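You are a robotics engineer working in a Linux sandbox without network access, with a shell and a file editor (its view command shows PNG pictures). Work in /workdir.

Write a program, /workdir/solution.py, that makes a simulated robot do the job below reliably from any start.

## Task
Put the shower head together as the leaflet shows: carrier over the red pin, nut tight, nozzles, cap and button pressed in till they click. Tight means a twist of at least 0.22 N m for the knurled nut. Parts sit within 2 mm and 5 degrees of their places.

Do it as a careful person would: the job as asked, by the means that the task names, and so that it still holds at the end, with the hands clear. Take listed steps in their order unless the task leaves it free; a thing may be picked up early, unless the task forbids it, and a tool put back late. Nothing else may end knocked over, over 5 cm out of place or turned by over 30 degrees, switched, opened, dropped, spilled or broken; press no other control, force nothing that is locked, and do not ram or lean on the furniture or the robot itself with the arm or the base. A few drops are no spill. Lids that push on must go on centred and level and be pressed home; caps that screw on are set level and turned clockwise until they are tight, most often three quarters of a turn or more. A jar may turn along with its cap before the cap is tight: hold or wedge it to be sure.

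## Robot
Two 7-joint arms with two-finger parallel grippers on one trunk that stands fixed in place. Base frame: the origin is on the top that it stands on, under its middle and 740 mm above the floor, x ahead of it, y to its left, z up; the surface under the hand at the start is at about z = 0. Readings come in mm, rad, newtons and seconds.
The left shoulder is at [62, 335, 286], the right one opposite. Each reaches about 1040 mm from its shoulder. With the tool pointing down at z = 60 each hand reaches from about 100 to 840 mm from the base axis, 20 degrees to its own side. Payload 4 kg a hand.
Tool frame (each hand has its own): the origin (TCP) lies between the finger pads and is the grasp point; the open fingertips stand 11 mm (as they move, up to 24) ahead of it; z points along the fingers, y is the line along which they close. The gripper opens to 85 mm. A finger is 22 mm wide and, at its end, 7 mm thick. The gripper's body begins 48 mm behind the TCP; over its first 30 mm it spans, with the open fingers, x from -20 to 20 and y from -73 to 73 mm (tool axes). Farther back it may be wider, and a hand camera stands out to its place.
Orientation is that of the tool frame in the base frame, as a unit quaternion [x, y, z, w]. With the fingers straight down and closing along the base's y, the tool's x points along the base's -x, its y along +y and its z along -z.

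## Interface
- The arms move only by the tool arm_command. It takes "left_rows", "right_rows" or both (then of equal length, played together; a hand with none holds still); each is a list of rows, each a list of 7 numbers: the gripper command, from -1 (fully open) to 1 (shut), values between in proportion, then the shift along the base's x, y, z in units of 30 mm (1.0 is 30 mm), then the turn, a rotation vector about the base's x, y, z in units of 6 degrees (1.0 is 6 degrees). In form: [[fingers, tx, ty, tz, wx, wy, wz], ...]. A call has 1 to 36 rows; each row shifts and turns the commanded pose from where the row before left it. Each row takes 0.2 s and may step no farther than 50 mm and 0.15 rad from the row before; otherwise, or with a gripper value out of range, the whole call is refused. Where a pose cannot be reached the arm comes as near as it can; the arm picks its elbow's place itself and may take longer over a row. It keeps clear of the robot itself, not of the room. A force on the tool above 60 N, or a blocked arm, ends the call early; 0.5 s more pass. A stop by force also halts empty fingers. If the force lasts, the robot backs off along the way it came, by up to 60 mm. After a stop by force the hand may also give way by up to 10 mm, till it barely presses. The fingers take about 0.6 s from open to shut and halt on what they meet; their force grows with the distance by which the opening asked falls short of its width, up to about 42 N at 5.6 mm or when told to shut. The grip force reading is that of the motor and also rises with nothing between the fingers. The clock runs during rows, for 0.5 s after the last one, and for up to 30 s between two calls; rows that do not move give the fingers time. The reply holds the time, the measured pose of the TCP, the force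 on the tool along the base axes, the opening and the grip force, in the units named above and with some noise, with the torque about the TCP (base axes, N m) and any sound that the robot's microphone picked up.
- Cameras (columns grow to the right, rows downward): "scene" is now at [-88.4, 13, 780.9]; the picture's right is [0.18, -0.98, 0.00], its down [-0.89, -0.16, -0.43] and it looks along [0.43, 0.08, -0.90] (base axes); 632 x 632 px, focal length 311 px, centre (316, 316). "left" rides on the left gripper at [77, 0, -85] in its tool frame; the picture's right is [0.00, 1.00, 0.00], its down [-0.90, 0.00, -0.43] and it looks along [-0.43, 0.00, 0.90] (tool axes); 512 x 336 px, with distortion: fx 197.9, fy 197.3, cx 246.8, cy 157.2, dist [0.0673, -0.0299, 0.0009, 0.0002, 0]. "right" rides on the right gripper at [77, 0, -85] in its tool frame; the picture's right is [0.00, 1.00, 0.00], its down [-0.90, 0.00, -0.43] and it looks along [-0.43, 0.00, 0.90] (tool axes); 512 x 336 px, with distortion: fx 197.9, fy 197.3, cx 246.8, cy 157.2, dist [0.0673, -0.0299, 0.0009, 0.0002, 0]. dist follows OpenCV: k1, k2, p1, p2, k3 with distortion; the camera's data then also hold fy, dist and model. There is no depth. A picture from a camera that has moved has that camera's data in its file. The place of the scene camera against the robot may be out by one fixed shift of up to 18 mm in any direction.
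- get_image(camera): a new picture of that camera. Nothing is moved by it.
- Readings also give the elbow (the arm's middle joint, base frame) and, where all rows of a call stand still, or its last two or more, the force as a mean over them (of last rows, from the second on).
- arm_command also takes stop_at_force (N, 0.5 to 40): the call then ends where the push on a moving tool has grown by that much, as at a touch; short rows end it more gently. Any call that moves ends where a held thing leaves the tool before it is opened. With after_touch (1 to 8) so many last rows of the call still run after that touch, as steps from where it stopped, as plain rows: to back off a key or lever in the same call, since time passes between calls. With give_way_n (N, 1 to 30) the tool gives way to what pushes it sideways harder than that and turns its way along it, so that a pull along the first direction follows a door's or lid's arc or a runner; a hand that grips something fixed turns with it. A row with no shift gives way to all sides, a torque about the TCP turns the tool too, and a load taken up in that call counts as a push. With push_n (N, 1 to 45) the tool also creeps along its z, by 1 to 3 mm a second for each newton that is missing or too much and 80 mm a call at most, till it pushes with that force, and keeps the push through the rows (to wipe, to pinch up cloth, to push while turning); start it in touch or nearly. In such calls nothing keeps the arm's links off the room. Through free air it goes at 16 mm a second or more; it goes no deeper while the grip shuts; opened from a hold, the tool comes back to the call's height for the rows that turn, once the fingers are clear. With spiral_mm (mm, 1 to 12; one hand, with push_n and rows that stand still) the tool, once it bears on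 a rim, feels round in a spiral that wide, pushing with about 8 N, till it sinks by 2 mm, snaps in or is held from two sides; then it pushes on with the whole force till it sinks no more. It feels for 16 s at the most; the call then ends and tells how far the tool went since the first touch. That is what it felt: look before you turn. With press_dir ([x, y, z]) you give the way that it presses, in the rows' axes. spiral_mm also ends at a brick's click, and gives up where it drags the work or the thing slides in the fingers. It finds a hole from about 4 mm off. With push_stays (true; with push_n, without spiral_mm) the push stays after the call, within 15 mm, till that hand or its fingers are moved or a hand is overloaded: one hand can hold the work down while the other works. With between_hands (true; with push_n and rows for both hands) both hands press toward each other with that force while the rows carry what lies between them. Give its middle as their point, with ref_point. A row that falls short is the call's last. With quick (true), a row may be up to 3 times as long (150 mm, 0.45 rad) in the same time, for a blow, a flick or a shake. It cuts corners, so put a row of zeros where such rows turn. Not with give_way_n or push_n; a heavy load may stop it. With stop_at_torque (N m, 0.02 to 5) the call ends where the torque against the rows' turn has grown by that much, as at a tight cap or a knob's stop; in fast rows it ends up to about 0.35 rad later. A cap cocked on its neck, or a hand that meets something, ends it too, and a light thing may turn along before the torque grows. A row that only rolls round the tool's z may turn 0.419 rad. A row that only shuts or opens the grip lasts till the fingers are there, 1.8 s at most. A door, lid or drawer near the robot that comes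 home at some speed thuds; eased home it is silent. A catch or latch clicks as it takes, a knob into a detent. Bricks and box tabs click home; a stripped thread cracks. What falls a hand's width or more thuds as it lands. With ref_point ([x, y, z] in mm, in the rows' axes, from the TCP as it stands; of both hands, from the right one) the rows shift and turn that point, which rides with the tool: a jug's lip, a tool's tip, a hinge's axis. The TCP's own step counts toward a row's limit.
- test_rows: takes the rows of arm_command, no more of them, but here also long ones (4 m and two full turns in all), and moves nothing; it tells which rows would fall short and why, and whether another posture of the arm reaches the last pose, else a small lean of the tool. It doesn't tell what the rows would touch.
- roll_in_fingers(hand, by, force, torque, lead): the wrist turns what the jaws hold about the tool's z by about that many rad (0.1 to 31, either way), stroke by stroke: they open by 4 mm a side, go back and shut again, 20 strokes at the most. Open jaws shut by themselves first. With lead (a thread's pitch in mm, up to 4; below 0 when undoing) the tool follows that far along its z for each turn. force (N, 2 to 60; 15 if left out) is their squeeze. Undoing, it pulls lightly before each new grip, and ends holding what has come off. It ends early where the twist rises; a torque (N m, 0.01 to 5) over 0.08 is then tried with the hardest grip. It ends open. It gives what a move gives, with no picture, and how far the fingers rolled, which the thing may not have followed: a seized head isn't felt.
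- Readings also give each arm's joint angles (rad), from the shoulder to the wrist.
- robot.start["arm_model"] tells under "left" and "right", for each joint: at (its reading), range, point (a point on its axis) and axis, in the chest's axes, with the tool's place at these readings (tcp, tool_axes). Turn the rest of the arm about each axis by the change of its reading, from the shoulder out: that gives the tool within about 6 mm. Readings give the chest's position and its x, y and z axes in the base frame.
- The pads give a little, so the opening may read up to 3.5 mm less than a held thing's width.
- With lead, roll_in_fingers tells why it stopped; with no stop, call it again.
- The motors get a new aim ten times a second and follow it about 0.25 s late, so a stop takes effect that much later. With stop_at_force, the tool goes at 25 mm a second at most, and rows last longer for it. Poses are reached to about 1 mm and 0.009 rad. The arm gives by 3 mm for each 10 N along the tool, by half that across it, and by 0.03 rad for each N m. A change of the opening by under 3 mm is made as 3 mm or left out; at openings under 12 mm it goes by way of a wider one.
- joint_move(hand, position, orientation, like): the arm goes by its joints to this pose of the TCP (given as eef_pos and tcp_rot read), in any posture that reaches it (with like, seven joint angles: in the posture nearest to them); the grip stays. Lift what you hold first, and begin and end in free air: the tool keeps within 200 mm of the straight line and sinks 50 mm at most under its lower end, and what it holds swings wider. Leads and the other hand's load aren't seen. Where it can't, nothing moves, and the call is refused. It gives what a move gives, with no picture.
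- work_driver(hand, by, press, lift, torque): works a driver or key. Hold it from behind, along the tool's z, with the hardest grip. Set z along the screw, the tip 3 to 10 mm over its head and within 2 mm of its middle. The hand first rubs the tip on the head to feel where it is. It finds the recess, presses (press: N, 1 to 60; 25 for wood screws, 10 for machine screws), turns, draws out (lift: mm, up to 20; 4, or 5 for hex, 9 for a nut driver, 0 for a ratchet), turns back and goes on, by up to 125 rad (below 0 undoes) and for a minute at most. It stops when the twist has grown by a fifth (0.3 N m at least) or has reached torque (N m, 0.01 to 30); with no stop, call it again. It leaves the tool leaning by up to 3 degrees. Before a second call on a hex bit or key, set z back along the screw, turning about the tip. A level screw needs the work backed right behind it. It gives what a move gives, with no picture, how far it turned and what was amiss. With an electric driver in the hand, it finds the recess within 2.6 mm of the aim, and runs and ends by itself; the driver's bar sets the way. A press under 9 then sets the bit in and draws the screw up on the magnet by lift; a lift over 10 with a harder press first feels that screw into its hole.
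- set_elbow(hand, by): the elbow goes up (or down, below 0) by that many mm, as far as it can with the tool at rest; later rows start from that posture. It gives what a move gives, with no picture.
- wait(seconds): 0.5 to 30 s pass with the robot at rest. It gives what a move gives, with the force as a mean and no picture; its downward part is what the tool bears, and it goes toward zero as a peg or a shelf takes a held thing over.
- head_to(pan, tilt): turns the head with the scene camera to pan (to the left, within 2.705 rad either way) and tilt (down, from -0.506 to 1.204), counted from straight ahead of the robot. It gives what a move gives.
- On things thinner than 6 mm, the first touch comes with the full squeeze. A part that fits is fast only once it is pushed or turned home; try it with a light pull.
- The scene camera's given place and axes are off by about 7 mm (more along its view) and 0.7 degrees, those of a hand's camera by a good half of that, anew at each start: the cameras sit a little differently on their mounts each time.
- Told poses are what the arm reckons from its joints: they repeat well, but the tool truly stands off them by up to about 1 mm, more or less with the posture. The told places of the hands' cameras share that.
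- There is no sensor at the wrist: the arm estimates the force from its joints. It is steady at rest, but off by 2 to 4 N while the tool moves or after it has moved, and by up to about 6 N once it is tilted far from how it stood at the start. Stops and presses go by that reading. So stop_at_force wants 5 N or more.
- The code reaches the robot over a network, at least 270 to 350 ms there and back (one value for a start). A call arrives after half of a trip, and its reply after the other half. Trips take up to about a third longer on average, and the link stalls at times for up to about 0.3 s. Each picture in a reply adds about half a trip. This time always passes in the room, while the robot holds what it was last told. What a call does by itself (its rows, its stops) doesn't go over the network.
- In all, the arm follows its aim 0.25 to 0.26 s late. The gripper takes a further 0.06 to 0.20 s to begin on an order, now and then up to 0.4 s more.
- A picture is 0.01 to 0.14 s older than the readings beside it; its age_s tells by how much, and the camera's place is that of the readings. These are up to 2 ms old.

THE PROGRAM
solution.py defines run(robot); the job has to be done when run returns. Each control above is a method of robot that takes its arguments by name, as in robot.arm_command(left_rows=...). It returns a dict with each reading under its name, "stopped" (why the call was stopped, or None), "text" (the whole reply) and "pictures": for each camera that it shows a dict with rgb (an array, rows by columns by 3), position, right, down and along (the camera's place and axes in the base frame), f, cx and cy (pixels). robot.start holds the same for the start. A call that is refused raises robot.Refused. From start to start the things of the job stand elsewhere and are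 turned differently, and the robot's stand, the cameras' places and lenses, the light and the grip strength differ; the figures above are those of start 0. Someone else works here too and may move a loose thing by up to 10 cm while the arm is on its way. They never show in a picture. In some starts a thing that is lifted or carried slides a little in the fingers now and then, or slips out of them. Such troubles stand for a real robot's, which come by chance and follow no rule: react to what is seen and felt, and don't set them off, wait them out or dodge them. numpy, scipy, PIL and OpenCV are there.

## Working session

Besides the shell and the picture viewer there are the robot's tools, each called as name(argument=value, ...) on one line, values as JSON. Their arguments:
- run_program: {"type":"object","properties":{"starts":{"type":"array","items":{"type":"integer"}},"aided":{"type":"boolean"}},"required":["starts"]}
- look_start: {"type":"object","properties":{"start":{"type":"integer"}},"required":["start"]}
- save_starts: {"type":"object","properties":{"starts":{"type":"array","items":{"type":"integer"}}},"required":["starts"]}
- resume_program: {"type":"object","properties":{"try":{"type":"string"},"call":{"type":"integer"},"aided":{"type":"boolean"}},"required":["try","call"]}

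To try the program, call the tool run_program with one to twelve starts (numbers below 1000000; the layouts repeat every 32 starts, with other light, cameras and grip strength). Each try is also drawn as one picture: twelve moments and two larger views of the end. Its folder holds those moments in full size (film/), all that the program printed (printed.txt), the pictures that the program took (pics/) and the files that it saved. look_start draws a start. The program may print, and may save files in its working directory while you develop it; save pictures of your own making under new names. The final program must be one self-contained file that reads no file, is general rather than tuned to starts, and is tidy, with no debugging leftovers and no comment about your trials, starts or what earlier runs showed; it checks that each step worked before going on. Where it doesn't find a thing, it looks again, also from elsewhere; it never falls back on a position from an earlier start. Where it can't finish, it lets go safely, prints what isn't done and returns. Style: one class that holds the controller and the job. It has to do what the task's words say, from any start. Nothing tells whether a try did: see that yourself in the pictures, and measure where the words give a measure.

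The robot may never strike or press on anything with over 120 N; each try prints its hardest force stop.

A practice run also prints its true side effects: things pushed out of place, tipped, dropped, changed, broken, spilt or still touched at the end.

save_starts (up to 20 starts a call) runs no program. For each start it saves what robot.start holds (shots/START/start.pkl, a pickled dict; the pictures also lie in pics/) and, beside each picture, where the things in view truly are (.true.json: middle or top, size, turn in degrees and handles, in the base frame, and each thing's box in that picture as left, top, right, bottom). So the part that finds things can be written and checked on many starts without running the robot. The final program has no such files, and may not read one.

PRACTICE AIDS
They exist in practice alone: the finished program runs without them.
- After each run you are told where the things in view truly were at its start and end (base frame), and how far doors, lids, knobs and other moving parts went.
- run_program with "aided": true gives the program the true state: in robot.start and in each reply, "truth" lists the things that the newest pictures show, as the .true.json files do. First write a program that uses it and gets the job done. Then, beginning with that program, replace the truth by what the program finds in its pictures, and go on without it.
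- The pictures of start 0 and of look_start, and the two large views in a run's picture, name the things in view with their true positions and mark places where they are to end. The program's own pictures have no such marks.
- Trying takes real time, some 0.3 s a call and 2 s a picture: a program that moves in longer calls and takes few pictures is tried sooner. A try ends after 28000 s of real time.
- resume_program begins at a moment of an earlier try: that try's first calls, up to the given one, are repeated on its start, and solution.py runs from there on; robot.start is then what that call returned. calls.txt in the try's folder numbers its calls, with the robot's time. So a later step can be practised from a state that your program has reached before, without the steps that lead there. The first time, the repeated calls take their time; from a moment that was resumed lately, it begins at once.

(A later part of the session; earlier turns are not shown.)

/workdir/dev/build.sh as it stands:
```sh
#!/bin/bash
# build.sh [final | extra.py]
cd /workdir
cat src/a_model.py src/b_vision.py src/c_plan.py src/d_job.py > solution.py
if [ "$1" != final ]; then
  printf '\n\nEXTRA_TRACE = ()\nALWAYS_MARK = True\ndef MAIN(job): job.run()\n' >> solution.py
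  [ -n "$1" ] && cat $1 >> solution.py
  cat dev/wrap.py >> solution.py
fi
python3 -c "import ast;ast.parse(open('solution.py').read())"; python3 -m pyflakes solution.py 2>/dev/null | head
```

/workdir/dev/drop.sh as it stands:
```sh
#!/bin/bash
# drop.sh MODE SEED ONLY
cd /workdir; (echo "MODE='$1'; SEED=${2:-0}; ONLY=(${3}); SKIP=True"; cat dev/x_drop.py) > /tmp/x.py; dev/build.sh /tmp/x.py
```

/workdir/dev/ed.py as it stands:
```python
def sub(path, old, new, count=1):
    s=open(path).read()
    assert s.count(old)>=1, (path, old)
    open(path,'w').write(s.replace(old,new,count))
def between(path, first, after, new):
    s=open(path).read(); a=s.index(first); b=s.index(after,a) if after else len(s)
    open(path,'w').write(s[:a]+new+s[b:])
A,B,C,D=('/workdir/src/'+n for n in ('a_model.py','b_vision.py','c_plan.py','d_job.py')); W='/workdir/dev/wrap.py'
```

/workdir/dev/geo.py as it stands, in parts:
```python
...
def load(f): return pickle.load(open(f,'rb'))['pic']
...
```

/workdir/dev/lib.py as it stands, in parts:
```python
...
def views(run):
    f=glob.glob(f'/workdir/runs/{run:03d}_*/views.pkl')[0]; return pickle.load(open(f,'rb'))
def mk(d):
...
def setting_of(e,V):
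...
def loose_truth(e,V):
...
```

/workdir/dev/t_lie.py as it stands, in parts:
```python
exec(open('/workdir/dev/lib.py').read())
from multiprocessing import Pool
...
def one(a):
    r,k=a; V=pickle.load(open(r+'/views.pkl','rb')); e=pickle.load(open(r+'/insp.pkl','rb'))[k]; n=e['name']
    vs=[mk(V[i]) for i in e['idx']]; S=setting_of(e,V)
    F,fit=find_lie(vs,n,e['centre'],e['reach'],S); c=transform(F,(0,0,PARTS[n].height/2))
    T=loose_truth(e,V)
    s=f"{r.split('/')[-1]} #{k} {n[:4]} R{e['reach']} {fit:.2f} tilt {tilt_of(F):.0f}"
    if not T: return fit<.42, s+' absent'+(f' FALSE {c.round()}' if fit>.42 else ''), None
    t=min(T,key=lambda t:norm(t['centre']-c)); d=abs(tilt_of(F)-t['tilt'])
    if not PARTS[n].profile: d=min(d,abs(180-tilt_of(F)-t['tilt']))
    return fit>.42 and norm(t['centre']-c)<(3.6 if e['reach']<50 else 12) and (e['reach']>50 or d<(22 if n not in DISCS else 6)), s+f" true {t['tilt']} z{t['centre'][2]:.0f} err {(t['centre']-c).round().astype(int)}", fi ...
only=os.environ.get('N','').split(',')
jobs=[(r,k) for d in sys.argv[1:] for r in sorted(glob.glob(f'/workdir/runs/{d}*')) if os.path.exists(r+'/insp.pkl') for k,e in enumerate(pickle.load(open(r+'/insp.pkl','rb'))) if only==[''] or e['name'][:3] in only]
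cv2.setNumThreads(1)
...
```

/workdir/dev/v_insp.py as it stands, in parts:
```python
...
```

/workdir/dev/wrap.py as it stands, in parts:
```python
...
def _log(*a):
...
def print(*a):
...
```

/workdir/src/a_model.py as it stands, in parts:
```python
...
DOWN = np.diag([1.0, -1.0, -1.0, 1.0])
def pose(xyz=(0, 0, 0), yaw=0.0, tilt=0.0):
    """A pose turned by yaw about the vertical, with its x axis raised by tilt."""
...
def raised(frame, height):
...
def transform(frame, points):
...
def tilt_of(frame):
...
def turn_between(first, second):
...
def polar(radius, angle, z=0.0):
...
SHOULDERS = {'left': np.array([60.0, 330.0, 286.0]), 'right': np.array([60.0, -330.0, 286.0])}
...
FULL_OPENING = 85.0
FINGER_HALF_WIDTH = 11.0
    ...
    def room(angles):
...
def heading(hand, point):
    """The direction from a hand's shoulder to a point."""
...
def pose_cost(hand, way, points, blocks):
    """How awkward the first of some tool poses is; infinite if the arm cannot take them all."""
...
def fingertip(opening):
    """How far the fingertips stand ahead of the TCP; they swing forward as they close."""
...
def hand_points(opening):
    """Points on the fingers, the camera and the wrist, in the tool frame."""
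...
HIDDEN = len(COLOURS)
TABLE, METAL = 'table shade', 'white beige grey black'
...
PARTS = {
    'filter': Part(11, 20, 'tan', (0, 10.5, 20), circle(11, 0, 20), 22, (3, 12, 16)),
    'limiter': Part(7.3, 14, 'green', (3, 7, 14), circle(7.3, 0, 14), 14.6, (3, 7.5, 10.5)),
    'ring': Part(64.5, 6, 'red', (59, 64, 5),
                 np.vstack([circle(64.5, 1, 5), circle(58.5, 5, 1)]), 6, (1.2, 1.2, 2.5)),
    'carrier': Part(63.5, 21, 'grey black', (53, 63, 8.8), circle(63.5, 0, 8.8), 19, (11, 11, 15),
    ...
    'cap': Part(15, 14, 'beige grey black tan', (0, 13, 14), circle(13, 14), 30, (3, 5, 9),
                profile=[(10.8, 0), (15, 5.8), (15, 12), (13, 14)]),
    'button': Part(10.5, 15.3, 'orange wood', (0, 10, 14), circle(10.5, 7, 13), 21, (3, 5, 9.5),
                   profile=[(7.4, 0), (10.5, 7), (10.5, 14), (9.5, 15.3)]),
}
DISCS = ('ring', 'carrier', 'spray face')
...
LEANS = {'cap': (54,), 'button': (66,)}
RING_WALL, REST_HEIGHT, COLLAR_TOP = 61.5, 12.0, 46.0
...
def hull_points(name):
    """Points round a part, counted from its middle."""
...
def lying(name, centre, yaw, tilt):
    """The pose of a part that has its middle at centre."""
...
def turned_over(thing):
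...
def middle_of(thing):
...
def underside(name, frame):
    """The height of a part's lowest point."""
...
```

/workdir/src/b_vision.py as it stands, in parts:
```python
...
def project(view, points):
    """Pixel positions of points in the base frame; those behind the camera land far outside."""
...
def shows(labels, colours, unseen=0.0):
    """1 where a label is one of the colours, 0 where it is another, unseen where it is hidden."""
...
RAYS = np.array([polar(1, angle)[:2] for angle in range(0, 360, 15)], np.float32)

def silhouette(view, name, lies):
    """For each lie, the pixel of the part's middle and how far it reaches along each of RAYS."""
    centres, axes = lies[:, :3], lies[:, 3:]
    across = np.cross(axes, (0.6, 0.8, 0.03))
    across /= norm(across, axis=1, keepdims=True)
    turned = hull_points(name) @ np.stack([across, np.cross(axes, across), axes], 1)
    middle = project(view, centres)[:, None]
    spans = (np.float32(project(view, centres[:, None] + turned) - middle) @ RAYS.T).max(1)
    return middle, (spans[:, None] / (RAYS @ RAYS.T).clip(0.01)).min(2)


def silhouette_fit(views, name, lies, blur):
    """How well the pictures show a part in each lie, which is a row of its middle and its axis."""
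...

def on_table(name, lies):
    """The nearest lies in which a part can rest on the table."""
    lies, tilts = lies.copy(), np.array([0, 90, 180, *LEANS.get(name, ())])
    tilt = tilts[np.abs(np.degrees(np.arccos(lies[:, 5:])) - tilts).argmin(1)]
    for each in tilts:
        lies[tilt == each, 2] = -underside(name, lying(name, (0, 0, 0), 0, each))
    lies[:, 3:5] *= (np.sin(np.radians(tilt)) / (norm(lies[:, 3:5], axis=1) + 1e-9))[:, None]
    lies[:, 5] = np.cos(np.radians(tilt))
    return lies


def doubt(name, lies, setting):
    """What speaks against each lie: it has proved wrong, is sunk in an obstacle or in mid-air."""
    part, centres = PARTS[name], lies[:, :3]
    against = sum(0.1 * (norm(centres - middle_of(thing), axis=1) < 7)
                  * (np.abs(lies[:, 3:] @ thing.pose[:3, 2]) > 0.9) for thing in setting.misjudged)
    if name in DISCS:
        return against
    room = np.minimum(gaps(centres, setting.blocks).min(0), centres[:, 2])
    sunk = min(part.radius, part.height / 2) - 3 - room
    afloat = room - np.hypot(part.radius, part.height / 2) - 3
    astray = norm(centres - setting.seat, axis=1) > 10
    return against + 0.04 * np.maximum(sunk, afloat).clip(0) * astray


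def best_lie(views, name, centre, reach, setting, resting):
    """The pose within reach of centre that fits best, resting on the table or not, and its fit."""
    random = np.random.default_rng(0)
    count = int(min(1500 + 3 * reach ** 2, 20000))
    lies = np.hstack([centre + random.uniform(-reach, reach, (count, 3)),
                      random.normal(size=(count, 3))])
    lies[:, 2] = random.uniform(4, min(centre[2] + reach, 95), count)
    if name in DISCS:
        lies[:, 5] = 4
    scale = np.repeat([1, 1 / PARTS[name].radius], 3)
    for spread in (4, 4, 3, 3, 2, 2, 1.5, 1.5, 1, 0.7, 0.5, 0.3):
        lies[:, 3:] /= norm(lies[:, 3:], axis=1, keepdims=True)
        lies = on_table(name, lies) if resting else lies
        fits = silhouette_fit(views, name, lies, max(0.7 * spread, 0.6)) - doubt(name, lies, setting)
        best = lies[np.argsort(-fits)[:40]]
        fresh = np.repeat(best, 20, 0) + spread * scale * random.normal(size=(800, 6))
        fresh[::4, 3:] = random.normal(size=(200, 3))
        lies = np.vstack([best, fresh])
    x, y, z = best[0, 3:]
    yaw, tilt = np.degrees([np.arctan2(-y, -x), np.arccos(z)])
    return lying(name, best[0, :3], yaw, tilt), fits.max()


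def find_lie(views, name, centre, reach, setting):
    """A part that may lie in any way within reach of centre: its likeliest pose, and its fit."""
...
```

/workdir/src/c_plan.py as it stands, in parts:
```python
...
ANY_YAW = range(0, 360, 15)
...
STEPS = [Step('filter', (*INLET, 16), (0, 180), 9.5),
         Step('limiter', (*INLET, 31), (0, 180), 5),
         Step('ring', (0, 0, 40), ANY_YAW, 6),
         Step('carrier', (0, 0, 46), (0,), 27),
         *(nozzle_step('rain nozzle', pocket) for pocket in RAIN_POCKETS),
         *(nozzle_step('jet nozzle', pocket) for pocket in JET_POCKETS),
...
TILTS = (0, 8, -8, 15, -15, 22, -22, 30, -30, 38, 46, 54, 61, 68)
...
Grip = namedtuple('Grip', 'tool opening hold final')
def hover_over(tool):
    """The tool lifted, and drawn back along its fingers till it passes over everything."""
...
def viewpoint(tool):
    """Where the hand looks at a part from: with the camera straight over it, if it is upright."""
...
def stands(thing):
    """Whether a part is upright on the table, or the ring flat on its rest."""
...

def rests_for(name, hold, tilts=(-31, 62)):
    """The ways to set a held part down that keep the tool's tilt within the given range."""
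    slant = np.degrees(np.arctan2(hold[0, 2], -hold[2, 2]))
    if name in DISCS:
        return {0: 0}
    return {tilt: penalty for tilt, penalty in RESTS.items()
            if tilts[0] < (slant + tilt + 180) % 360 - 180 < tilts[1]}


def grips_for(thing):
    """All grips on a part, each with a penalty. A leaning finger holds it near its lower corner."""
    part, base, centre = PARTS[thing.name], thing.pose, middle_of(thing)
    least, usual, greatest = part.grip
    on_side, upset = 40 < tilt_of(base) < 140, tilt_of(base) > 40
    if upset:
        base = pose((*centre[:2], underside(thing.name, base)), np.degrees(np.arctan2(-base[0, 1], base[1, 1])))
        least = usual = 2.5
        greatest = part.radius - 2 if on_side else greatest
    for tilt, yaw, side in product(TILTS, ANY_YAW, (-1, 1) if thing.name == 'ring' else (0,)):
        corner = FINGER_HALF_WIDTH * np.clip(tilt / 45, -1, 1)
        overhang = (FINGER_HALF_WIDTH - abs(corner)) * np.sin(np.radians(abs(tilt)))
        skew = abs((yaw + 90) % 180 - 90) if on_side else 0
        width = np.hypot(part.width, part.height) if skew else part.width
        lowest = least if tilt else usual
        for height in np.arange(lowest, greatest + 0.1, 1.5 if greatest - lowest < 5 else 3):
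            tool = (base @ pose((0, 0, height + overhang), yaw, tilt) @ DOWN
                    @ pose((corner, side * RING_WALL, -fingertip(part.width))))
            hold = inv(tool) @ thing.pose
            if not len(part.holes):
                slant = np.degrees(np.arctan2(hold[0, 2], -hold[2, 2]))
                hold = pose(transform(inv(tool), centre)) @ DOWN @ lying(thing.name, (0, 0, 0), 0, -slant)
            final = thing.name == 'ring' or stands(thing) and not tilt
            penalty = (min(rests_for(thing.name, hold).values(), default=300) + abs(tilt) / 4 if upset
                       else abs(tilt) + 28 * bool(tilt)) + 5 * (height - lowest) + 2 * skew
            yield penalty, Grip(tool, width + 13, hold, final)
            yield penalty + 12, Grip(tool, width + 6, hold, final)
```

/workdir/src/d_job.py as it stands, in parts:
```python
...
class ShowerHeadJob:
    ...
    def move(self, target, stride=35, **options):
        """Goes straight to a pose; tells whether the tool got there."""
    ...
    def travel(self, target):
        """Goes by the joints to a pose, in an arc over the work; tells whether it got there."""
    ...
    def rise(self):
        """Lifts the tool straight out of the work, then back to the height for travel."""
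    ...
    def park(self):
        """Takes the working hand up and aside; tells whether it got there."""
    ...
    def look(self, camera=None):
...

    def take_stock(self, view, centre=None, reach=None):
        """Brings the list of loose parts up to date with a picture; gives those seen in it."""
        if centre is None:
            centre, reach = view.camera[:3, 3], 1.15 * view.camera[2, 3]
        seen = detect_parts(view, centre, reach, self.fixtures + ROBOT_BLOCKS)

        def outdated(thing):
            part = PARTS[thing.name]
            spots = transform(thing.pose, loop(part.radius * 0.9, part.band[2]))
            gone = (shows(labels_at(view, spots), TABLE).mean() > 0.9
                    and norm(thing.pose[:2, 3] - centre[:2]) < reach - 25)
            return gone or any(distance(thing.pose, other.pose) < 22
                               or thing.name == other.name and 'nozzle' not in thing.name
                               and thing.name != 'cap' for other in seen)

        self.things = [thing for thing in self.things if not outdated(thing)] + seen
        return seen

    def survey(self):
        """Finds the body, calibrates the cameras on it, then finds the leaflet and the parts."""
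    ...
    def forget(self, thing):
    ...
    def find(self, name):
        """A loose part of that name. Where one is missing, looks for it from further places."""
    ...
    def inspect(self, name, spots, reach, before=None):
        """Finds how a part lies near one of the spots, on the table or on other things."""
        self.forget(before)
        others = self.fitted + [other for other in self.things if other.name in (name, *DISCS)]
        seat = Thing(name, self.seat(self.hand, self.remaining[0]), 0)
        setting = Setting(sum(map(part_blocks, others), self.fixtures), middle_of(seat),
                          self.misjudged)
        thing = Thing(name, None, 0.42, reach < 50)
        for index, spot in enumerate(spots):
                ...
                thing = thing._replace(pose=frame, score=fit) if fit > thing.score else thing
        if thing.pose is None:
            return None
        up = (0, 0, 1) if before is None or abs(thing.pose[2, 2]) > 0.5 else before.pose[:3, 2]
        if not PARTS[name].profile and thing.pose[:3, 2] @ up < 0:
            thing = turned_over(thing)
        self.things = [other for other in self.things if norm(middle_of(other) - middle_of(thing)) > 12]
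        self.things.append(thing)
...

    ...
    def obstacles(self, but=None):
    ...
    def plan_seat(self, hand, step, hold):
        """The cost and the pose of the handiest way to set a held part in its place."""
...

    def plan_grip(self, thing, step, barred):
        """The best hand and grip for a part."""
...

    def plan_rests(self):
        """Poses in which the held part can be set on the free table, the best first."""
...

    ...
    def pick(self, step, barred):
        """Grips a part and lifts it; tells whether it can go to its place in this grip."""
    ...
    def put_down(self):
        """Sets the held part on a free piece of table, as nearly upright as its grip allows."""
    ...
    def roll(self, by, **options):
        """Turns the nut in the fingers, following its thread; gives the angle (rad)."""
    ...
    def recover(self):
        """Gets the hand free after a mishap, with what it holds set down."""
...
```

```bash
cd /workdir; H=30 K=3 python3 dev/v_insp.py 021_start0 34 35 10 6; cp v/a.png v/b.png; EST=1 H=30 K=3 python3 dev/v_insp.py 021_start0 35; cp v/a.png v/c.png; H=18 K=5 python3 dev/v_insp.py 023_start7 2; python3 -c "
import cv2,numpy as np
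ims=[cv2.imread(f'v/{n}.png') for n in 'bca']; w=max(i.shape[1] for i in ims)
cv2.imwrite('v/a.png',np.vstack([np.pad(i,((0,0),(0,w-i.shape[1]),(0,0))) for i in ims]))"
```

```text
34 cap est [385.  34.  65.] 87 0.43 true [385.26  33.69  64.83] -1
35 cap est [560. 123.  15.] 90 0.41 true [459.0, 23.0, 13.0] 54
10 carrier est [261. 211.  -2.] 180 0.78 true [263.0, 210.0, 11.0] 0
6 limiter est [338. -38.   7.] 90 0.65 true [338.13 -38.21   7.14] -1
35 cap est [560. 123.  15.] 90 0.41 true [559.72 122.86  14.67] 54
2 button est [ 559. -396.   10.] 66 0.82 true [560.0, -397.0, 8.0] 0
```

View /workdir/v/a.png

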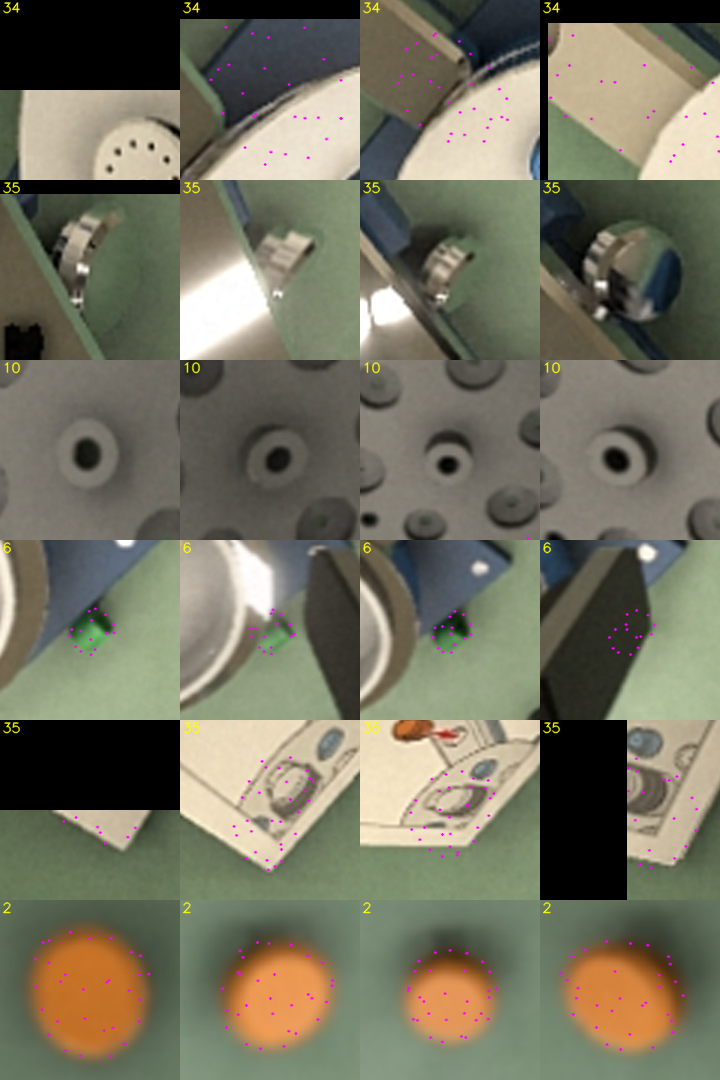

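```bash
cd /workdir; python3 - <<'E'
exec(open('/workdir/dev/ed.py').read())
between(B,'def silhouette(view','def on_table(','''def contours(view, name, lies):
    """For each lie, the part's silhouette and the rim of its nearer end: pixels and normals."""
    centres, axes = lies[:, :3], lies[:, 3:]
    across = np.cross(axes, (0.6, 0.8, 0.03))
    across /= norm(across, axis=1, keepdims=True)
    points = hull_points(name) @ np.stack([across, np.cross(axes, across), axes], 1)
    middle = project(view, centres)[:, None]
    pixels = np.float32(project(view, centres[:, None] + points) - middle)
    radii = ((pixels @ RAYS.T).max(1)[:, None] / (RAYS @ RAYS.T).clip(0.01)).min(2)
    count = np.sum(hull_points(name)[:, 2] == hull_points(name)[0, 2])
    top_nearer = np.sum(axes * (view.camera[:3, 3] - centres), axis=1) > 0
    rim = np.where(top_nearer[:, None, None], pixels[:, -count:], pixels[:, :count])
    along = np.roll(rim, 1, axis=1) - np.roll(rim, -1, axis=1)
    normals = along[..., ::-1] * (-1, 1) / (norm(along, axis=2, keepdims=True) + 1e-6)
    return (middle + radii[..., None] * RAYS, RAYS), (middle + rim, normals)


def sample(image, contour, offset):
    """An image's values at a distance outside a contour."""
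    pixels, normals = contour
    return cv2.remap(image, np.float32(pixels + offset * normals), None, cv2.INTER_LINEAR)


def edge_on(rgb, contour, width):
    """From 0 to 1, how strong an edge there is at each point of a contour, and how exactly on it."""
    steps = np.diff([sample(rgb, contour, offset) for offset in (-width, 0, width)], axis=0)
    aside = norm(steps[0] - steps[1], axis=2) / (norm(steps, axis=3).sum(0) + 1e-3)
    return np.tanh(norm(steps.sum(0), axis=2) / 0.15) * (1 - 0.75 * aside)


def lie_fit(views, name, lies, blur):
    """How well the pictures show a part in each lie, which is a row of its middle and its axis."""
    fits, weights, width = 0, 0, 0.8 + blur
    for view in views:
        outline, rim = contours(view, name, lies)
        scale = view.lens[0] / norm(lies[:, None, :3] - view.camera[:3, 3], axis=2, keepdims=True)
        layers = np.dstack([shows(view.labels, PARTS[name].colour), shows(view.labels, TABLE),
                            view.labels != HIDDEN])
        layers = cv2.resize(layers, None, fx=0.5, fy=0.5, interpolation=cv2.INTER_AREA)
        layers, rgb = (cv2.GaussianBlur(image, (0, 0), blur) for image in (layers, view.rgb))
        core, inside, outside = (sample(layers, outline, offset) for offset in (
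            -(3 if name == 'ring' else 4.5) * scale, -width, width))
        seen = inside[..., 2] * outside[..., 2]
        own = ((core[..., 0] * seen).sum(1) / (0.6 * seen.sum(1) + 1e-6)).clip(0, 1)
        fit = (0.35 + 0.25 * edge_on(rgb, outline, width)
               + RIM * edge_on(rgb, rim, width).mean(1, keepdims=True)
               + 0.3 * (outside - inside)[..., 1] - 0.5 * outside[..., 0])
        fits += own * np.mean(fit * seen, axis=1)
        weights += seen.mean(1)
    return fits / np.maximum(weights, 1.5)


RIM = 0.3


''')
sub(B,"silhouette_fit(views, name, lies, max","lie_fit(views, name, lies, max")
sub(B,'''    if name in DISCS:
        lies[:, 5] = 4
    scale''','''    scale''')
sub(B,'''        lies[:, 3:] /= norm(lies[:, 3:], axis=1, keepdims=True)
        lies = on_table''','''        if name in DISCS:
            lies[lies[:, 5] < 0.5, 5] = 4
        lies[:, 3:] /= norm(lies[:, 3:], axis=1, keepdims=True)
        lies = on_table''')
E
sed -i "s/if only==\[''\] or e\['name'\]\[:3\] in only\]/if (only==[''] or e['name'][:3] in only) and not ('021' in r and k>35)]/" dev/t_lie.py
export OMP_NUM_THREADS=1; time python3 dev/t_lie.py 020 021 023; N=cap,but ALL=1 python3 dev/t_lie.py 020 021 023
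```

```text
XX 021_start0 #6 limi R105 0.70 tilt 90 absent FALSE [338. -38.   7.]
XX 021_start0 #34 cap R105 0.49 tilt 98 absent FALSE [389.  33.  64.]
XX 021_start0 #35 cap R105 0.44 tilt 90 true 54 z13 err [-100  -99   -2]
XX 023_start0 #2 butt R35 0.91 tilt 0 true 90 z11 err [1 1 3]
XX 023_start11 #3 butt R35 0.92 tilt 0 true 66 z10 err [0 1 2]
XX 023_start7 #1 cap R35 0.73 tilt 0 true 180 z7 err [0 1 0]
58 of 64 fits [0.5  0.59 0.92]
   020_start0 #15 cap R35 0.02 tilt 90 absent
   021_start0 #33 cap R105 0.53 tilt 54 true 54 z13 err [ 0 -1  0]
XX 021_start0 #34 cap R105 0.49 tilt 98 absent FALSE [389.  33.  64.]
XX 021_start0 #35 cap R105 0.44 tilt 90 true 54 z13 err [-100  -99   -2]
   023_start0 #0 cap R35 0.50 tilt 0 true 0 z7 err [1 1 0]
   023_start0 #1 cap R35 0.51 tilt 0 true 0 z7 err [1 1 0]
XX 023_start0 #2 butt R35 0.91 tilt 0 true 90 z11 err [1 1 3]
   023_start0 #3 butt R35 0.90 tilt 66 true 66 z10 err [1 0 0]
   023_start11 #0 cap R35 0.57 tilt 90 true 90 z15 err [1 0 0]
   023_start11 #1 cap R35 0.64 tilt 180 true 180 z7 err [1 0 0]
   023_start11 #2 butt R35 0.95 tilt 66 true 66 z10 err [1 1 0]
XX 023_start11 #3 butt R35 0.92 tilt 0 true 66 z10 err [0 1 2]
   023_start7 #0 cap R35 0.56 tilt 90 true 90 z15 err [0 0 0]
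XX 023_start7 #1 cap R35 0.73 tilt 0 true 180 z7 err [0 1 0]
   023_start7 #2 butt R35 0.89 tilt 0 true 0 z8 err [0 0 0]
   023_start7 #3 butt R35 0.91 tilt 66 true 66 z10 err [ 1 -1  0]
11 of 16 fits [0.5  0.51 0.61]
real	1m37.108s
user	3m1.943s
sys	0m6.904s
```

```bash
cd /workdir; cat > /tmp/a.py <<'E'
exec(open('/workdir/dev/lib.py').read())
from multiprocessing import Pool
exec(os.environ.get('SET',''))
def one(a):
    r,k=a; V=pickle.load(open(r+'/views.pkl','rb')); e=pickle.load(open(r+'/insp.pkl','rb'))[k]; n=e['name']
    vs=[mk(V[i]) for i in e['idx']]; S=setting_of(e,V); t=loose_truth(e,V)[0]; out=[]; rng=np.random.default_rng(0)
    for tilt in (0,LEANS[n][0],90,180):
        L=np.hstack([t['centre']+rng.normal(size=(600,3))*2,rng.normal(size=(600,3))])
        for sp in (1.5,1,.7,.5,.3,.2):
            L[:,3:5]*=np.sin(np.radians(tilt))/(norm(L[:,3:5],axis=1,keepdims=True)+1e-9); L[:,5]=np.cos(np.radians(tilt)); L[:,2]=-underside(n,lying(n,(0,0,0),0,tilt))+DZ
            f=lie_fit(vs,n,L,.6); b=L[np.argsort(-f)[:20]]; L=np.vstack([b,np.repeat(b,15,0)+sp*rng.normal(size=(300,6))*np.repeat([1,.1],3)])
        out.append(f'{tilt}:{f.max():.2f}')
    F,f=best_lie(vs,n,e['centre'],35,S,False); G,g=best_lie(vs,n,e['centre'],35,S,True)
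    return f"{r[-10:]} #{k} {n[:3]} true {t['tilt']} "+' '.join(out)+f" free {tilt_of(F):.0f}:{f:.2f} dz {transform(F,(0,0,PARTS[n].height/2))[2]-t['centre'][2]:.1f} rest {tilt_of(G):.0f}:{g:.2f}"
DZ=0
jobs=[(r,k) for r in sorted(glob.glob('/workdir/runs/023*')) for k in range(4)]
cv2.setNumThreads(1)
with Pool(2) as p: print('\n'.join(p.map(one,jobs)))
E
OMP_NUM_THREADS=1 python3 /tmp/a.py
```

```text
023_start0 #0 cap true 0 0:0.50 54:0.49 90:0.42 180:0.42 free 21:0.54 dz 2.1 rest 0:0.50
023_start0 #1 cap true 0 0:0.51 54:0.47 90:0.42 180:0.42 free 21:0.54 dz 2.0 rest 0:0.51
023_start0 #2 but true 90 0:0.91 66:0.88 90:0.92 180:0.72 free 14:0.93 dz -0.9 rest 0:0.91
023_start0 #3 but true 66 0:0.89 66:0.90 90:0.78 180:0.68 free 36:0.92 dz 0.3 rest 66:0.90
23_start11 #0 cap true 90 0:0.23 54:0.46 90:0.58 180:0.28 free 92:0.58 dz -0.8 rest 90:0.57
23_start11 #1 cap true 180 0:0.62 54:0.59 90:0.50 180:0.64 free 153:0.69 dz 0.5 rest 180:0.64
23_start11 #2 but true 66 0:0.92 66:0.95 90:0.82 180:0.73 free 18:0.94 dz -1.4 rest 66:0.95
23_start11 #3 but true 66 0:0.92 66:0.91 90:0.82 180:0.75 free 23:0.93 dz -1.5 rest 0:0.92
023_start7 #0 cap true 90 0:0.26 54:0.44 90:0.56 180:0.30 free 90:0.56 dz -1.0 rest 90:0.56
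023_start7 #1 cap true 180 0:0.73 54:0.66 90:0.59 180:0.73 free 20:0.80 dz -2.0 rest 0:0.73
023_start7 #2 but true 0 0:0.89 66:0.80 90:0.77 180:0.66 free 9:0.90 dz 0.1 rest 0:0.89
023_start7 #3 but true 66 0:0.89 66:0.91 90:0.76 180:0.69 free 39:0.92 dz -0.2 rest 66:0.91
```

```bash
cd /workdir; python3 - <<'E'
exec(open('/workdir/dev/ed.py').read())
sub(A,"profile=[(10.8, 0), (15, 5.8), (15, 12), (13, 14)]","profile=[(11.8, 0), (15, 6.5), (15, 12.5), (13.5, 14)]")
sub(B,"def edge_on(rgb, contour, width):","def edge_on(rgb, contour, width, strong):")
sub(B,"axis=2) / 0.15) * (1 - 0.75 * aside)","axis=2) / strong) * (1 - 0.75 * aside)")
sub(B,"edge_on(rgb, outline, width)","edge_on(rgb, outline, width, 0.15)")
sub(B,"edge_on(rgb, rim, width)","edge_on(rgb, rim, width, STRONG)")
sub(B,"RIM = 0.3","RIM, STRONG = 0.3, 0.07")
sub(D,'''    def take_stock(self''','''    def look_across(self, spot):
        """Up to two pictures of a spot from low down, which show a part's profile."""
        points, blocks, views = hand_points(FULL_OPENING), self.obstacles(), []
        for turn in (0, 75, -75, 140, -140):
            tool = pose(spot, heading(self.hand, spot) + turn, 40) @ DOWN @ pose((0, 0, -100))
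            way = [tool, raised(tool, 25), hover_over(tool)]
            if (len(views) < 2 and pose_cost(self.hand, way, points, blocks) < 12
                    and self.travel(way[2]) and self.move(tool)):
                views.append(self.look())
            self.rise()
        return views

    def take_stock(self''')
sub(D,'''        if thing.pose is None:
            return None
        up =''','''        if thing.pose is None:
            return None
        if thing.inspected and name not in DISCS:
            views += self.look_across(middle_of(thing))
            thing = thing._replace(pose=find_lie(views, name, middle_of(thing), 10, setting)[0])
        up =''')
E
cat > dev/x_lean.py <<'E'
def MAIN(job):
    job.survey()
    for name in ('cap', 'button'):
        step = [s for s in STEPS if s.name == name][0]
        _log('do_step', name)
        job.remaining = [step]
        try:
            thing = job.find(name)
            for k in range(5):
                seen = job.inspect(name, [middle_of(thing)], 35, thing); job.forget(seen)
                if k == 4: break
                if tilt_of(seen.pose) < 120 and k < 3: seen = turned_over(seen)
                job.things.append(seen._replace(score=5.0, inspected=False))
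                job.pick(step, []); job.put_down(); thing = job.things[-1]
        except RuntimeError as e:
            print(name, e); job.recover()
    job.park()
E
dev/build.sh dev/x_lean.py
```

```text
(no output)
```

run_program(starts=[7,0,3], aided=true)

```text
start 7: the program ran to its end; ended at 578 s after 233 calls; force stops 0; side effects: none; picture: runs/024_start7/film.png
truly, at the start (base frame, mm): water filter middle [529.0, -88.0, 10.0], turned 100.0 degrees; flow limiter middle [446.0, 74.0, 7.0], turned 151.0 degrees; sealing ring middle [462.0, 171.0, 15.0], turned -90.0 degrees; nozzle carrier middle [140.0, 143.0, 11.0], turned 35.0 degrees; spray face middle [380.0, 346.0, 14.0], turned 23.0 degrees; rain nozzle middle [327.0, -312.0, 9.0], turned 177.0 degrees; jet nozzle middle [212.0, 26.0, 9.0], turned -123.0 degrees; rain nozzle middle [328.0, -153.0, 9.0], turned 166.0 degrees; jet nozzle middle [435.0, -62.0, 9.0], turned 5.0 degrees; rain nozzle middle [268.0, -146.0, 9.0], turned 94.0 degrees; jet nozzle middle [238.0, -395.0, 9.0], turned -167.0 degrees; knurled nut middle [89.0, -221.0, 6.0], turned -82.0 degrees; trim cap middle [472.0, -138.0, 7.0], turned 15.0 degrees; mode button middle [387.0, -391.0, 8.0], turned 43.0 degrees; ring rest middle [462.0, 171.0, 6.0], turned -90.0 degrees; leaflet middle [693.0, -58.0, 133.0], turned -90.0 degrees
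truly, at the end (base frame, mm): water filter middle [529.0, -88.0, 10.0], turned 100.0 degrees; sealing ring middle [462.0, 171.0, 15.0], turned -90.0 degrees; nozzle carrier middle [140.0, 143.0, 11.0], turned 35.0 degrees; spray face middle [380.0, 346.0, 14.0], turned 23.0 degrees; rain nozzle middle [327.0, -312.0, 9.0], turned 177.0 degrees; jet nozzle middle [212.0, 26.0, 9.0], turned -123.0 degrees; rain nozzle middle [328.0, -153.0, 9.0], turned 166.0 degrees; jet nozzle middle [435.0, -62.0, 9.0], turned 5.0 degrees; rain nozzle middle [268.0, -146.0, 9.0], turned 94.0 degrees; jet nozzle middle [238.0, -395.0, 9.0], turned -167.0 degrees; knurled nut middle [89.0, -221.0, 6.0], turned -82.0 degrees; trim cap middle [434.0, -206.0, 7.0], turned -46.0 degrees; mode button middle [548.0, -442.0, 8.0], turned 94.0 degrees
[573s c231] button it slipped out of the fingers
sim 578s calls 233 pics 53 cpu 56s

start 0: the program ran to its end; ended at 864 s after 353 calls; force stops 0; side effects: none; picture: runs/024_start0/film.png
truly, at the start (base frame, mm): water filter middle [384.0, -270.0, 10.0], turned -49.0 degrees; flow limiter middle [270.0, -103.0, 7.0], turned 26.0 degrees; sealing ring middle [440.0, 237.0, 15.0], turned -98.0 degrees; nozzle carrier middle [249.0, 245.0, 11.0], turned -66.0 degrees; spray face middle [470.0, 471.0, 14.0], turned 128.0 degrees; rain nozzle middle [243.0, -210.0, 9.0], turned -140.0 degrees; jet nozzle middle [319.0, -226.0, 9.0], turned -35.0 degrees; rain nozzle middle [173.0, -164.0, 9.0], turned -17.0 degrees; jet nozzle middle [440.0, -53.0, 9.0], turned 141.0 degrees; rain nozzle middle [144.0, -272.0, 9.0], turned -161.0 degrees; jet nozzle middle [263.0, -314.0, 9.0], turned -26.0 degrees;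 knurled nut middle [323.0, -137.0, 6.0], turned -74.0 degrees; trim cap middle [499.0, -74.0, 7.0], turned 164.0 degrees; mode button middle [149.0, 92.0, 8.0], turned 76.0 degrees; leaflet middle [674.0, -58.0, 133.0], turned -82.0 degrees; ring rest middle [440.0, 237.0, 6.0], turned -98.0 degrees
truly, at the end (base frame, mm): water filter middle [384.0, -270.0, 10.0], turned -49.0 degrees; flow limiter middle [270.0, -103.0, 7.0], turned 26.0 degrees; sealing ring middle [440.0, 237.0, 15.0], turned -98.0 degrees; nozzle carrier middle [249.0, 245.0, 11.0], turned -66.0 degrees; spray face middle [470.0, 471.0, 14.0], turned 128.0 degrees; rain nozzle middle [243.0, -210.0, 9.0], turned -140.0 degrees; jet nozzle middle [319.0, -226.0, 9.0], turned -35.0 degrees; rain nozzle middle [173.0, -164.0, 9.0], turned -17.0 degrees; jet nozzle middle [440.0, -53.0, 9.0], turned 141.0 degrees; rain nozzle middle [144.0, -272.0, 9.0], turned -161.0 degrees; jet nozzle middle [263.0, -314.0, 9.0], turned -26.0 degrees; knurled nut middle [323.0, -137.0, 6.0], turned -74.0 degrees; trim cap middle [465.0, -219.0, 7.0], turned -69.0 degrees; mode button middle [77.0, 110.0, 8.0], turned 49.0 degrees
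sim 864s calls 353 pics 73 cpu 79s

start 3: the program ran to its end; ended at 831 s after 344 calls; force stops 0; side effects: none; picture: runs/024_start3/film.png
truly, at the start (base frame, mm): water filter middle [328.0, -161.0, 10.0], turned 84.0 degrees; flow limiter middle [447.0, -321.0, 7.0], turned 1.0 degrees; sealing ring middle [465.0, 202.0, 15.0], turned -83.0 degrees; nozzle carrier middle [251.0, 252.0, 11.0], turned -154.0 degrees; spray face middle [523.0, 397.0, 14.0], turned 132.0 degrees; rain nozzle middle [155.0, -167.0, 9.0], turned 141.0 degrees; jet nozzle middle [213.0, -53.0, 9.0], turned -132.0 degrees; rain nozzle middle [397.0, -70.0, 9.0], turned 84.0 degrees; jet nozzle middle [197.0, 95.0, 9.0], turned -158.0 degrees; rain nozzle middle [421.0, -208.0, 9.0], turned -43.0 degrees; jet nozzle middle [179.0, 0.0, 9.0], turned 76.0 degrees; knurled nut middle [344.0, -72.0, 6.0], turned -176.0 degrees; trim cap middle [464.0, -89.0, 7.0], turned -100.0 degrees; mode button middle [299.0, -383.0, 8.0], turned -41.0 degrees; ring rest middle [465.0, 202.0, 6.0], turned -83.0 degrees; leaflet middle [681.0, -40.0, 133.0], turned -97.0 degrees
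truly, at the end (base frame, mm): water filter middle [328.0, -161.0, 10.0], turned 84.0 degrees; sealing ring middle [465.0, 202.0, 15.0], turned -83.0 degrees; nozzle carrier middle [251.0, 252.0, 11.0], turned -154.0 degrees; spray face middle [523.0, 397.0, 14.0], turned 132.0 degrees; rain nozzle middle [155.0, -167.0, 9.0], turned 141.0 degrees; jet nozzle middle [213.0, -53.0, 9.0], turned -132.0 degrees; rain nozzle middle [397.0, -70.0, 9.0], turned 84.0 degrees; jet nozzle middle [197.0, 95.0, 9.0], turned -158.0 degrees; rain nozzle middle [421.0, -208.0, 9.0], turned -43.0 degrees; jet nozzle middle [179.0, 0.0, 9.0], turned 76.0 degrees; knurled nut middle [344.0, -72.0, 6.0], turned -176.0 degrees; trim cap middle [255.0, -249.0, 7.0], turned -18.0 degrees; mode button middle [456.0, -113.0, 8.0], turned 105.0 degrees
sim 830s calls 344 pics 72 cpu 80s
```

```bash
cd /workdir; ls runs | tail -4; for s in 7 0 3; do echo == $s; grep -E "^do_step|lie #|PRINT" runs/024_start$s/log.txt | sed -E 's/  */ /g; s/ lie (#[0-9]+) (\[[^]]*\]) \[[^]]*\] tilt ([0-9]+) true (\[[^]]*\]) tilt ([0-9]+)/\1\2 \3\/\5/' | tr '\n' '|' | sed 's/do_step/\n/g'; echo; done
```

```text
023_start7
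024_start0
024_start3
024_start7
== 7

 cap|#0[0.78, 0.81] 0/0|#1[0.78, 0.82] 0/0|#2[0.57, 0.58] 90/90|#3[0.53, 0.57] 90/90|#4[0.75, 0.82] 0/0|#5[0.76, 0.8] 0/0|#6[0.61, 0.61] 90/90|#7[0.59, 0.6] 90/90|#8[0.74, 0.8] 0/0|#9[0.76, 0.8] 0/0|
 button|#10[0.91, 0.93] 0/0|#11[0.89, 0.92] 0/0|PRINT button it slipped out of the fingers|
== 0

 cap|#0[0.65, 0.69] 0/0|#1[0.69, 0.73] 0/0|#2[0.55, 0.57] 90/90|#3[0.54, 0.54] 90/90|#4[0.76, 0.81] 0/0|#5[0.77, 0.81] 0/0|#6[0.55, 0.55] 90/90|#7[0.52, 0.54] 90/90|#8[0.74, 0.81] 180/180|#9[0.74, 0.79] 180/180|
 button|#10[0.88, 0.91] 0/0|#11[0.89, 0.91] 0/0|#12[0.94, 0.96] 90/90|#13[0.94, 0.98] 90/90|#14[0.9, 0.95] 180/180|#15[0.91, 0.95] 180/180|#16[0.96, 0.97] 90/90|#17[0.97, 0.97] 90/90|#18[0.9, 0.92] 0/0|#19[0.9, 0.9] 0/0|
== 3

 cap|#0[0.74, 0.76] 0/0|#1[0.74, 0.8] 0/0|#2[0.57, 0.6] 90/90|#3[0.56, 0.59] 90/90|#4[0.75, 0.8] 0/0|#5[0.76, 0.8] 0/0|#6[0.55, 0.58] 90/90|#7[0.53, 0.55] 90/90|#8[0.76, 0.82] 0/0|#9[0.67, 0.69] 0/0|
 button|#10[0.91, 0.92] 0/0|#11[0.91, 0.92] 0/0|#12[0.94, 0.95] 66/66|#13[0.9, 0.93] 66/66|#14[0.95, 0.93] 90/90|#15[0.92, 0.91] 90/90|#16[0.91, 0.95] 180/180|#17[0.88, 0.94] 180/180|#18[0.92, 0.94] 0/0|#19[0.9, 0.92] 0/0|
```

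```bash
cd /workdir; tail -16 runs/024_start7/log.txt | cut -c1-220; sed -i "s/^jobs=.*/jobs=[(f'\/workdir\/runs\/024_start{s}',k) for s,k in ((0,0),(0,1),(0,8),(0,9),(7,0),(7,1),(3,8),(3,9),(3,12),(3,13),(0,12),(0,13))]/" /tmp/a.py; OMP_NUM_THREADS=1 python3 /tmp/a.py
```

```text
  c222 550s r arm_c  [ 379.7 -304.6  134.8  -85.4   39.8] F [ 0  0 -2] w 34.4   
  c223 558s r joint  [ 436.9 -403.9  134.9  -14.8   30.2] F [ 0  1 -2] w 34.4 q [-0.2  0.8 -0.   1.5 -0.   1.4 -0. ]  
  c224 559s r arm_c  [ 437.  -403.9  135.1  -14.9   30.2] F [ 0  1 -2] w 34.4    err [-0.2  0.   0.1]
  c225 561s r arm_c  [ 391.5 -392.    51.2  -14.9   30.2] F [0 0 0] w 34.4    err [-0.6 -0.1  0. ]
  c226 563s r arm_c {'stop_at_force': 14} [ 391.6 -391.7   28.8  -14.9   30.2] F [0 1 1] w 34.4    err [-0.5  0.2 -0.4]
  c227 564s r arm_c  [ 391.7 -391.7   29.   -14.9   30.2] F [0 1 1] w 20.5   
  c228 566s r arm_c  [ 391.8 -391.7   53.4  -14.9   30.2] F [ 0  0 -1] w 20.5    err [-0.3  0.2 -0.8]
  c229 567s r arm_c  [ 436.5 -403.8  134.8  -14.9   30.2] F [-1  0 -2] w 20.5    err [-0.7  0.1 -0.2]
put_down
  c230 look scene #52
  c231 573s r joint  [ 448.  -369.6  123.   -42.     3.9] F [ 0  1 -1] w 0.0 q [-0.2  0.5 -0.1  1.9  0.   0.8 -0.6] STOP stopped (right hand): the held thing left the tool; the commanded pose is now th ['stopped (right h
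PRINT button it slipped out of the fingers
recover
  c232 575s r arm_c  [ 448.1 -370.2  147.4  -42.     3.9] F [ 0  2 -3] w 0.0    err [ 0.1 -0.6 -0.6]
park
  c233 578s r joint  [ 499.9 -329.7  600.5    0.1   40. ] F [-1 -2 -1] w 0.0 q [-0.1 -0.1 -0.1  1.2 -0.   1.3  0. ]  
024_start0 #0 cap true 0 0:0.65 54:0.62 90:0.52 180:0.61 free 37:0.69 dz 1.8 rest 0:0.65
024_start0 #1 cap true 0 0:0.69 54:0.61 90:0.51 180:0.65 free 26:0.73 dz 0.5 rest 0:0.69
024_start0 #8 cap true 180 0:0.72 54:0.68 90:0.63 180:0.74 free 23:0.81 dz -1.7 rest 180:0.74
024_start0 #9 cap true 180 0:0.72 54:0.67 90:0.57 180:0.74 free 23:0.79 dz -1.1 rest 180:0.74
024_start7 #0 cap true 0 0:0.78 54:0.71 90:0.60 180:0.73 free 154:0.81 dz 4.1 rest 0:0.78
024_start7 #1 cap true 0 0:0.78 54:0.65 90:0.54 180:0.77 free 13:0.82 dz -1.6 rest 0:0.78
024_start3 #8 cap true 0 0:0.76 54:0.75 90:0.61 180:0.71 free 155:0.82 dz 4.1 rest 0:0.76
024_start3 #9 cap true 0 0:0.67 54:0.61 90:0.44 180:0.61 free 8:0.69 dz -0.3 rest 0:0.67
024_start3 #12 but true 66 0:0.90 66:0.94 90:0.82 180:0.76 free 65:0.95 dz 1.3 rest 66:0.94
024_start3 #13 but true 66 0:0.88 66:0.90 90:0.79 180:0.71 free 66:0.94 dz 1.6 rest 66:0.90
024_start0 #12 but true 90 0:0.94 66:0.92 90:0.94 180:0.76 free 31:0.96 dz -0.2 rest 90:0.94
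024_start0 #13 but true 90 0:0.94 66:0.90 90:0.95 180:0.77 free 31:0.97 dz 0.2 rest 90:0.95
```

```bash
cd /workdir; cat > dev/t_prof.py <<'E'
exec(open('/workdir/dev/lib.py').read())
from multiprocessing import Pool
def best(vs,n,t,tilt,start=None):
    rng=np.random.default_rng(0)
    L=np.hstack([t['centre']+rng.normal(size=(300,3))*1.5,rng.normal(size=(300,3))]) if start is None else start+rng.normal(size=(60,6))*np.repeat([.5,.05],3)
    for sp in ((1.5,1,.6,.3) if start is None else (.4,.2)):
        L[:,3:5]*=np.sin(np.radians(tilt))/(norm(L[:,3:5],axis=1,keepdims=True)+1e-9); L[:,5]=np.cos(np.radians(tilt)); L[:,2]=-underside(n,lying(n,(0,0,0),0,tilt))
        f=lie_fit(vs,n,L,.6); b=L[np.argsort(-f)[:10]]; L=np.vstack([b,np.repeat(b,12,0)+sp*rng.normal(size=(120,6))*np.repeat([1,.1],3)])
    return f.max(),b[0]
def go(n):
    data=[]
    for r in sorted(glob.glob('/workdir/runs/02[34]*')):
        V=pickle.load(open(r+'/views.pkl','rb'))
        for e in pickle.load(open(r+'/insp.pkl','rb')):
            if e['name']==n and ('023' in r or e['reach']==10):
                vs=[mk(V[i]) for i in e['idx']]; t=loose_truth(e,V)[0]; tl=min((0,LEANS[n][0],90,180),key=lambda x:abs(x-t['tilt']))
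                data.append((vs,t,tl,best(vs,n,t,tl)[1]))
    data=data[::2] if len(data)>18 else data
    p=np.array(PARTS[n].profile,float)
    def score(p):
        PARTS[n]=PARTS[n]._replace(profile=[tuple(x) for x in p]); hull_points.cache_clear()
        return np.mean([best(vs,n,t,tl,s)[0] for vs,t,tl,s in data])
    cur=score(p); out=[f'{n} {len(data)} start {cur:.3f}']
    for step in (1,.5):
        for ij in ((0,0),(1,1),(2,1),(3,0),(3,1)):
            for d in (step,-step):
                for _ in range(2):
                    q=p.copy(); q[ij]+=d
                    if q[2,1]>=q[3,1] or q[3,0]>q[2,0]: break
                    s=score(q)
                    if s>cur+.0005: p,cur=q,s
                    else: break
    score(p); out.append(f'{p.tolist()} {cur:.3f}')
    out.append(' '.join(f"{tl}:{best(vs,n,t,tl)[0]-max(best(vs,n,t,o)[0] for o in (0,LEANS[n][0],90,180) if o!=tl):.2f}" for vs,t,tl,s in data))
    return '\n'.join(out)
cv2.setNumThreads(1)
with Pool(2) as p: print('\n'.join(p.map(go,['cap','button'])))
E
time OMP_NUM_THREADS=1 python3 dev/t_prof.py
```

```text
cap 11 start 0.665
[[10.8, 0.0], [15.0, 9.5], [15.0, 9.5], [13.0, 14.0]] 0.731
0:0.09 90:0.11 90:0.13 0:0.18 0:0.24 180:-0.02 90:0.10 90:0.07 0:0.16 0:0.20 0:0.20
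button 17 start 0.921
[[7.9, 0.0], [10.5, 4.0], [10.5, 15.0], [9.0, 15.3]] 0.961
90:0.01 66:0.06 66:0.07 66:0.05 0:0.06 66:0.05 0:0.05 90:0.03 180:0.04 90:0.02 0:0.07 0:0.06 66:0.08 90:0.03 180:0.06 0:0.06 0:0.07
real	1m8.456s
user	2m8.867s
sys	0m2.738s
```

```bash
cd /workdir; python3 - <<'E'
exec(open('/workdir/dev/ed.py').read())
sub(A,"profile=[(7.4, 0), (10.5, 7), (10.5, 14), (9.5, 15.3)]","profile=[(7.9, 0), (10.5, 4.5), (10.5, 15), (9, 15.3)]")
sub(B,"RIM * edge_on(rgb, rim, width, STRONG)","0.3 * edge_on(rgb, rim, width, 0.07)")
sub(B,"RIM, STRONG = 0.3, 0.07\n\n\n","")
between(C,'def grips_for(',None,'''def grips_for(thing, tilts, shifts):
    """Grips on a part, each with a penalty, for some tilts of the tool and shifts off the middle.

    A leaning finger holds the part near its lower corner.
    """
    name, part, base, centre = thing.name, PARTS[thing.name], thing.pose, middle_of(thing)
    least, usual, greatest = part.grip
    on_side, upset = 40 < tilt_of(base) < 140, tilt_of(base) > 40
    if upset:
        along_axis = np.degrees(np.arctan2(-base[0, 1], base[1, 1]))
        base = pose((*centre[:2], underside(name, base)), along_axis)
        least = usual = 2.5
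        greatest = part.radius + 1.5 if on_side else greatest
    walls = (-RING_WALL, RING_WALL) if name == 'ring' else (0,)
    for tilt, yaw, shift, wall in product(tilts, ANY_YAW, shifts, walls):
        corner = FINGER_HALF_WIDTH * np.clip(tilt / 45, -1, 1)
        overhang = (FINGER_HALF_WIDTH - abs(corner)) * np.sin(np.radians(abs(tilt)))
        skew = abs((yaw + 90) % 180 - 90) if on_side else 0
        width = np.hypot(part.width, part.height) if skew else part.width
        lowest = least if tilt else usual
        for height in np.arange(lowest, greatest + 0.1, 1.5 if greatest - lowest < 5 else 3):
            if on_side and skew < 80 and height > part.radius - 2:
                break
            tool = (base @ pose(polar(shift, yaw, height + overhang), yaw, tilt) @ DOWN
                    @ pose((corner, wall, -fingertip(part.width))))
            hold = inv(tool) @ thing.pose
            if not len(part.holes):
                hold = (pose(transform(inv(tool), centre)) @ DOWN
                        @ lying(name, (0, 0, 0), 0, -slant_of(hold)))
            final = name == 'ring' or stands(thing) and not tilt and not shift
            penalty = 5 * (height - lowest) + 2 * skew + (
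                min(rests_for(name, hold).values(), default=300) + abs(tilt) / 4 if upset
                else abs(tilt) + 28 * bool(tilt))
            yield penalty, Grip(tool, width + 13, hold, final)
            yield penalty + 12, Grip(tool, width + 6, hold, final)


''')
sub(C,'''def rests_for(name''','''def slant_of(hold):
    """By how much a held part leans in the plane of the finger pads."""
    return np.degrees(np.arctan2(hold[0, 2], -hold[2, 2]))


def rests_for(name''')
sub(C,'''    slant = np.degrees(np.arctan2(hold[0, 2], -hold[2, 2]))
    if name in DISCS:''','''    if name in DISCS:''')
sub(C,"(slant + tilt + 180)","(slant_of(hold) + tilt + 180)")
between(D,'    def plan_grip(','    def plan_rests(','''    def best_grip(self, thing, step, grips, barred):
        """The best hand and one of the grips, unlike the barred ones; None if none is possible."""
        blocks, least, best = self.obstacles(but=thing), np.inf, None
        for (penalty, grip), hand in product(sorted(grips, key=lambda pair: pair[0]), SHOULDERS):
            if penalty > least:
                break
            way = [grip.tool, raised(grip.tool, 22), hover_over(grip.tool)]
            way += [viewpoint(grip.tool)] * stands(thing)
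            turn = norm(turn_between(self.tool(), grip.tool))
            cost = (penalty + pose_cost(hand, way, hand_points(grip.opening), blocks)
                    + (min(turn / 10, 2) if hand == self.hand else 6)
                    + 150 * sum(hand == other and norm(turn_between(tool, grip.tool)) < 20
                                for other, tool in barred))
            if cost < least and not (grip.final and np.isinf(self.plan_seat(hand, step, grip.hold)[0])):
                least, best = cost, (hand, grip)
        return best

    def plan_grip(self, thing, step, barred):
        """The hand and the grip for a part; off its middle only where there is no other room."""
        for tilts, shifts in ((TILTS, (0,)), (TILTS[:5], (-8, 8))):
            best = self.best_grip(thing, step, grips_for(thing, tilts, shifts), barred)
            if best:
                return best
        self.forget(thing)
        self.misjudged.append(thing)
        raise RuntimeError(f'the {thing.name} cannot be reached')

''')
sub(D,'''        up = (0, 0, 1) if before is None or abs(thing.pose[2, 2]) > 0.5 else before.pose[:3, 2]
        if not PARTS[name].profile and thing.pose[:3, 2] @ up < 0:
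            thing = turned_over(thing)
''','''        axis = thing.pose[:3, 2]
        if before is not None and max(abs(axis[2]), abs(before.pose[2, 2])) < 0.3:
            thing = turned_over(thing) if axis @ before.pose[:3, 2] < 0 else thing
        elif not PARTS[name].profile and axis[2] < 0:
            thing = turned_over(thing)
''')
E
dev/drop.sh body 0 ""
```

```text
(no output)
```

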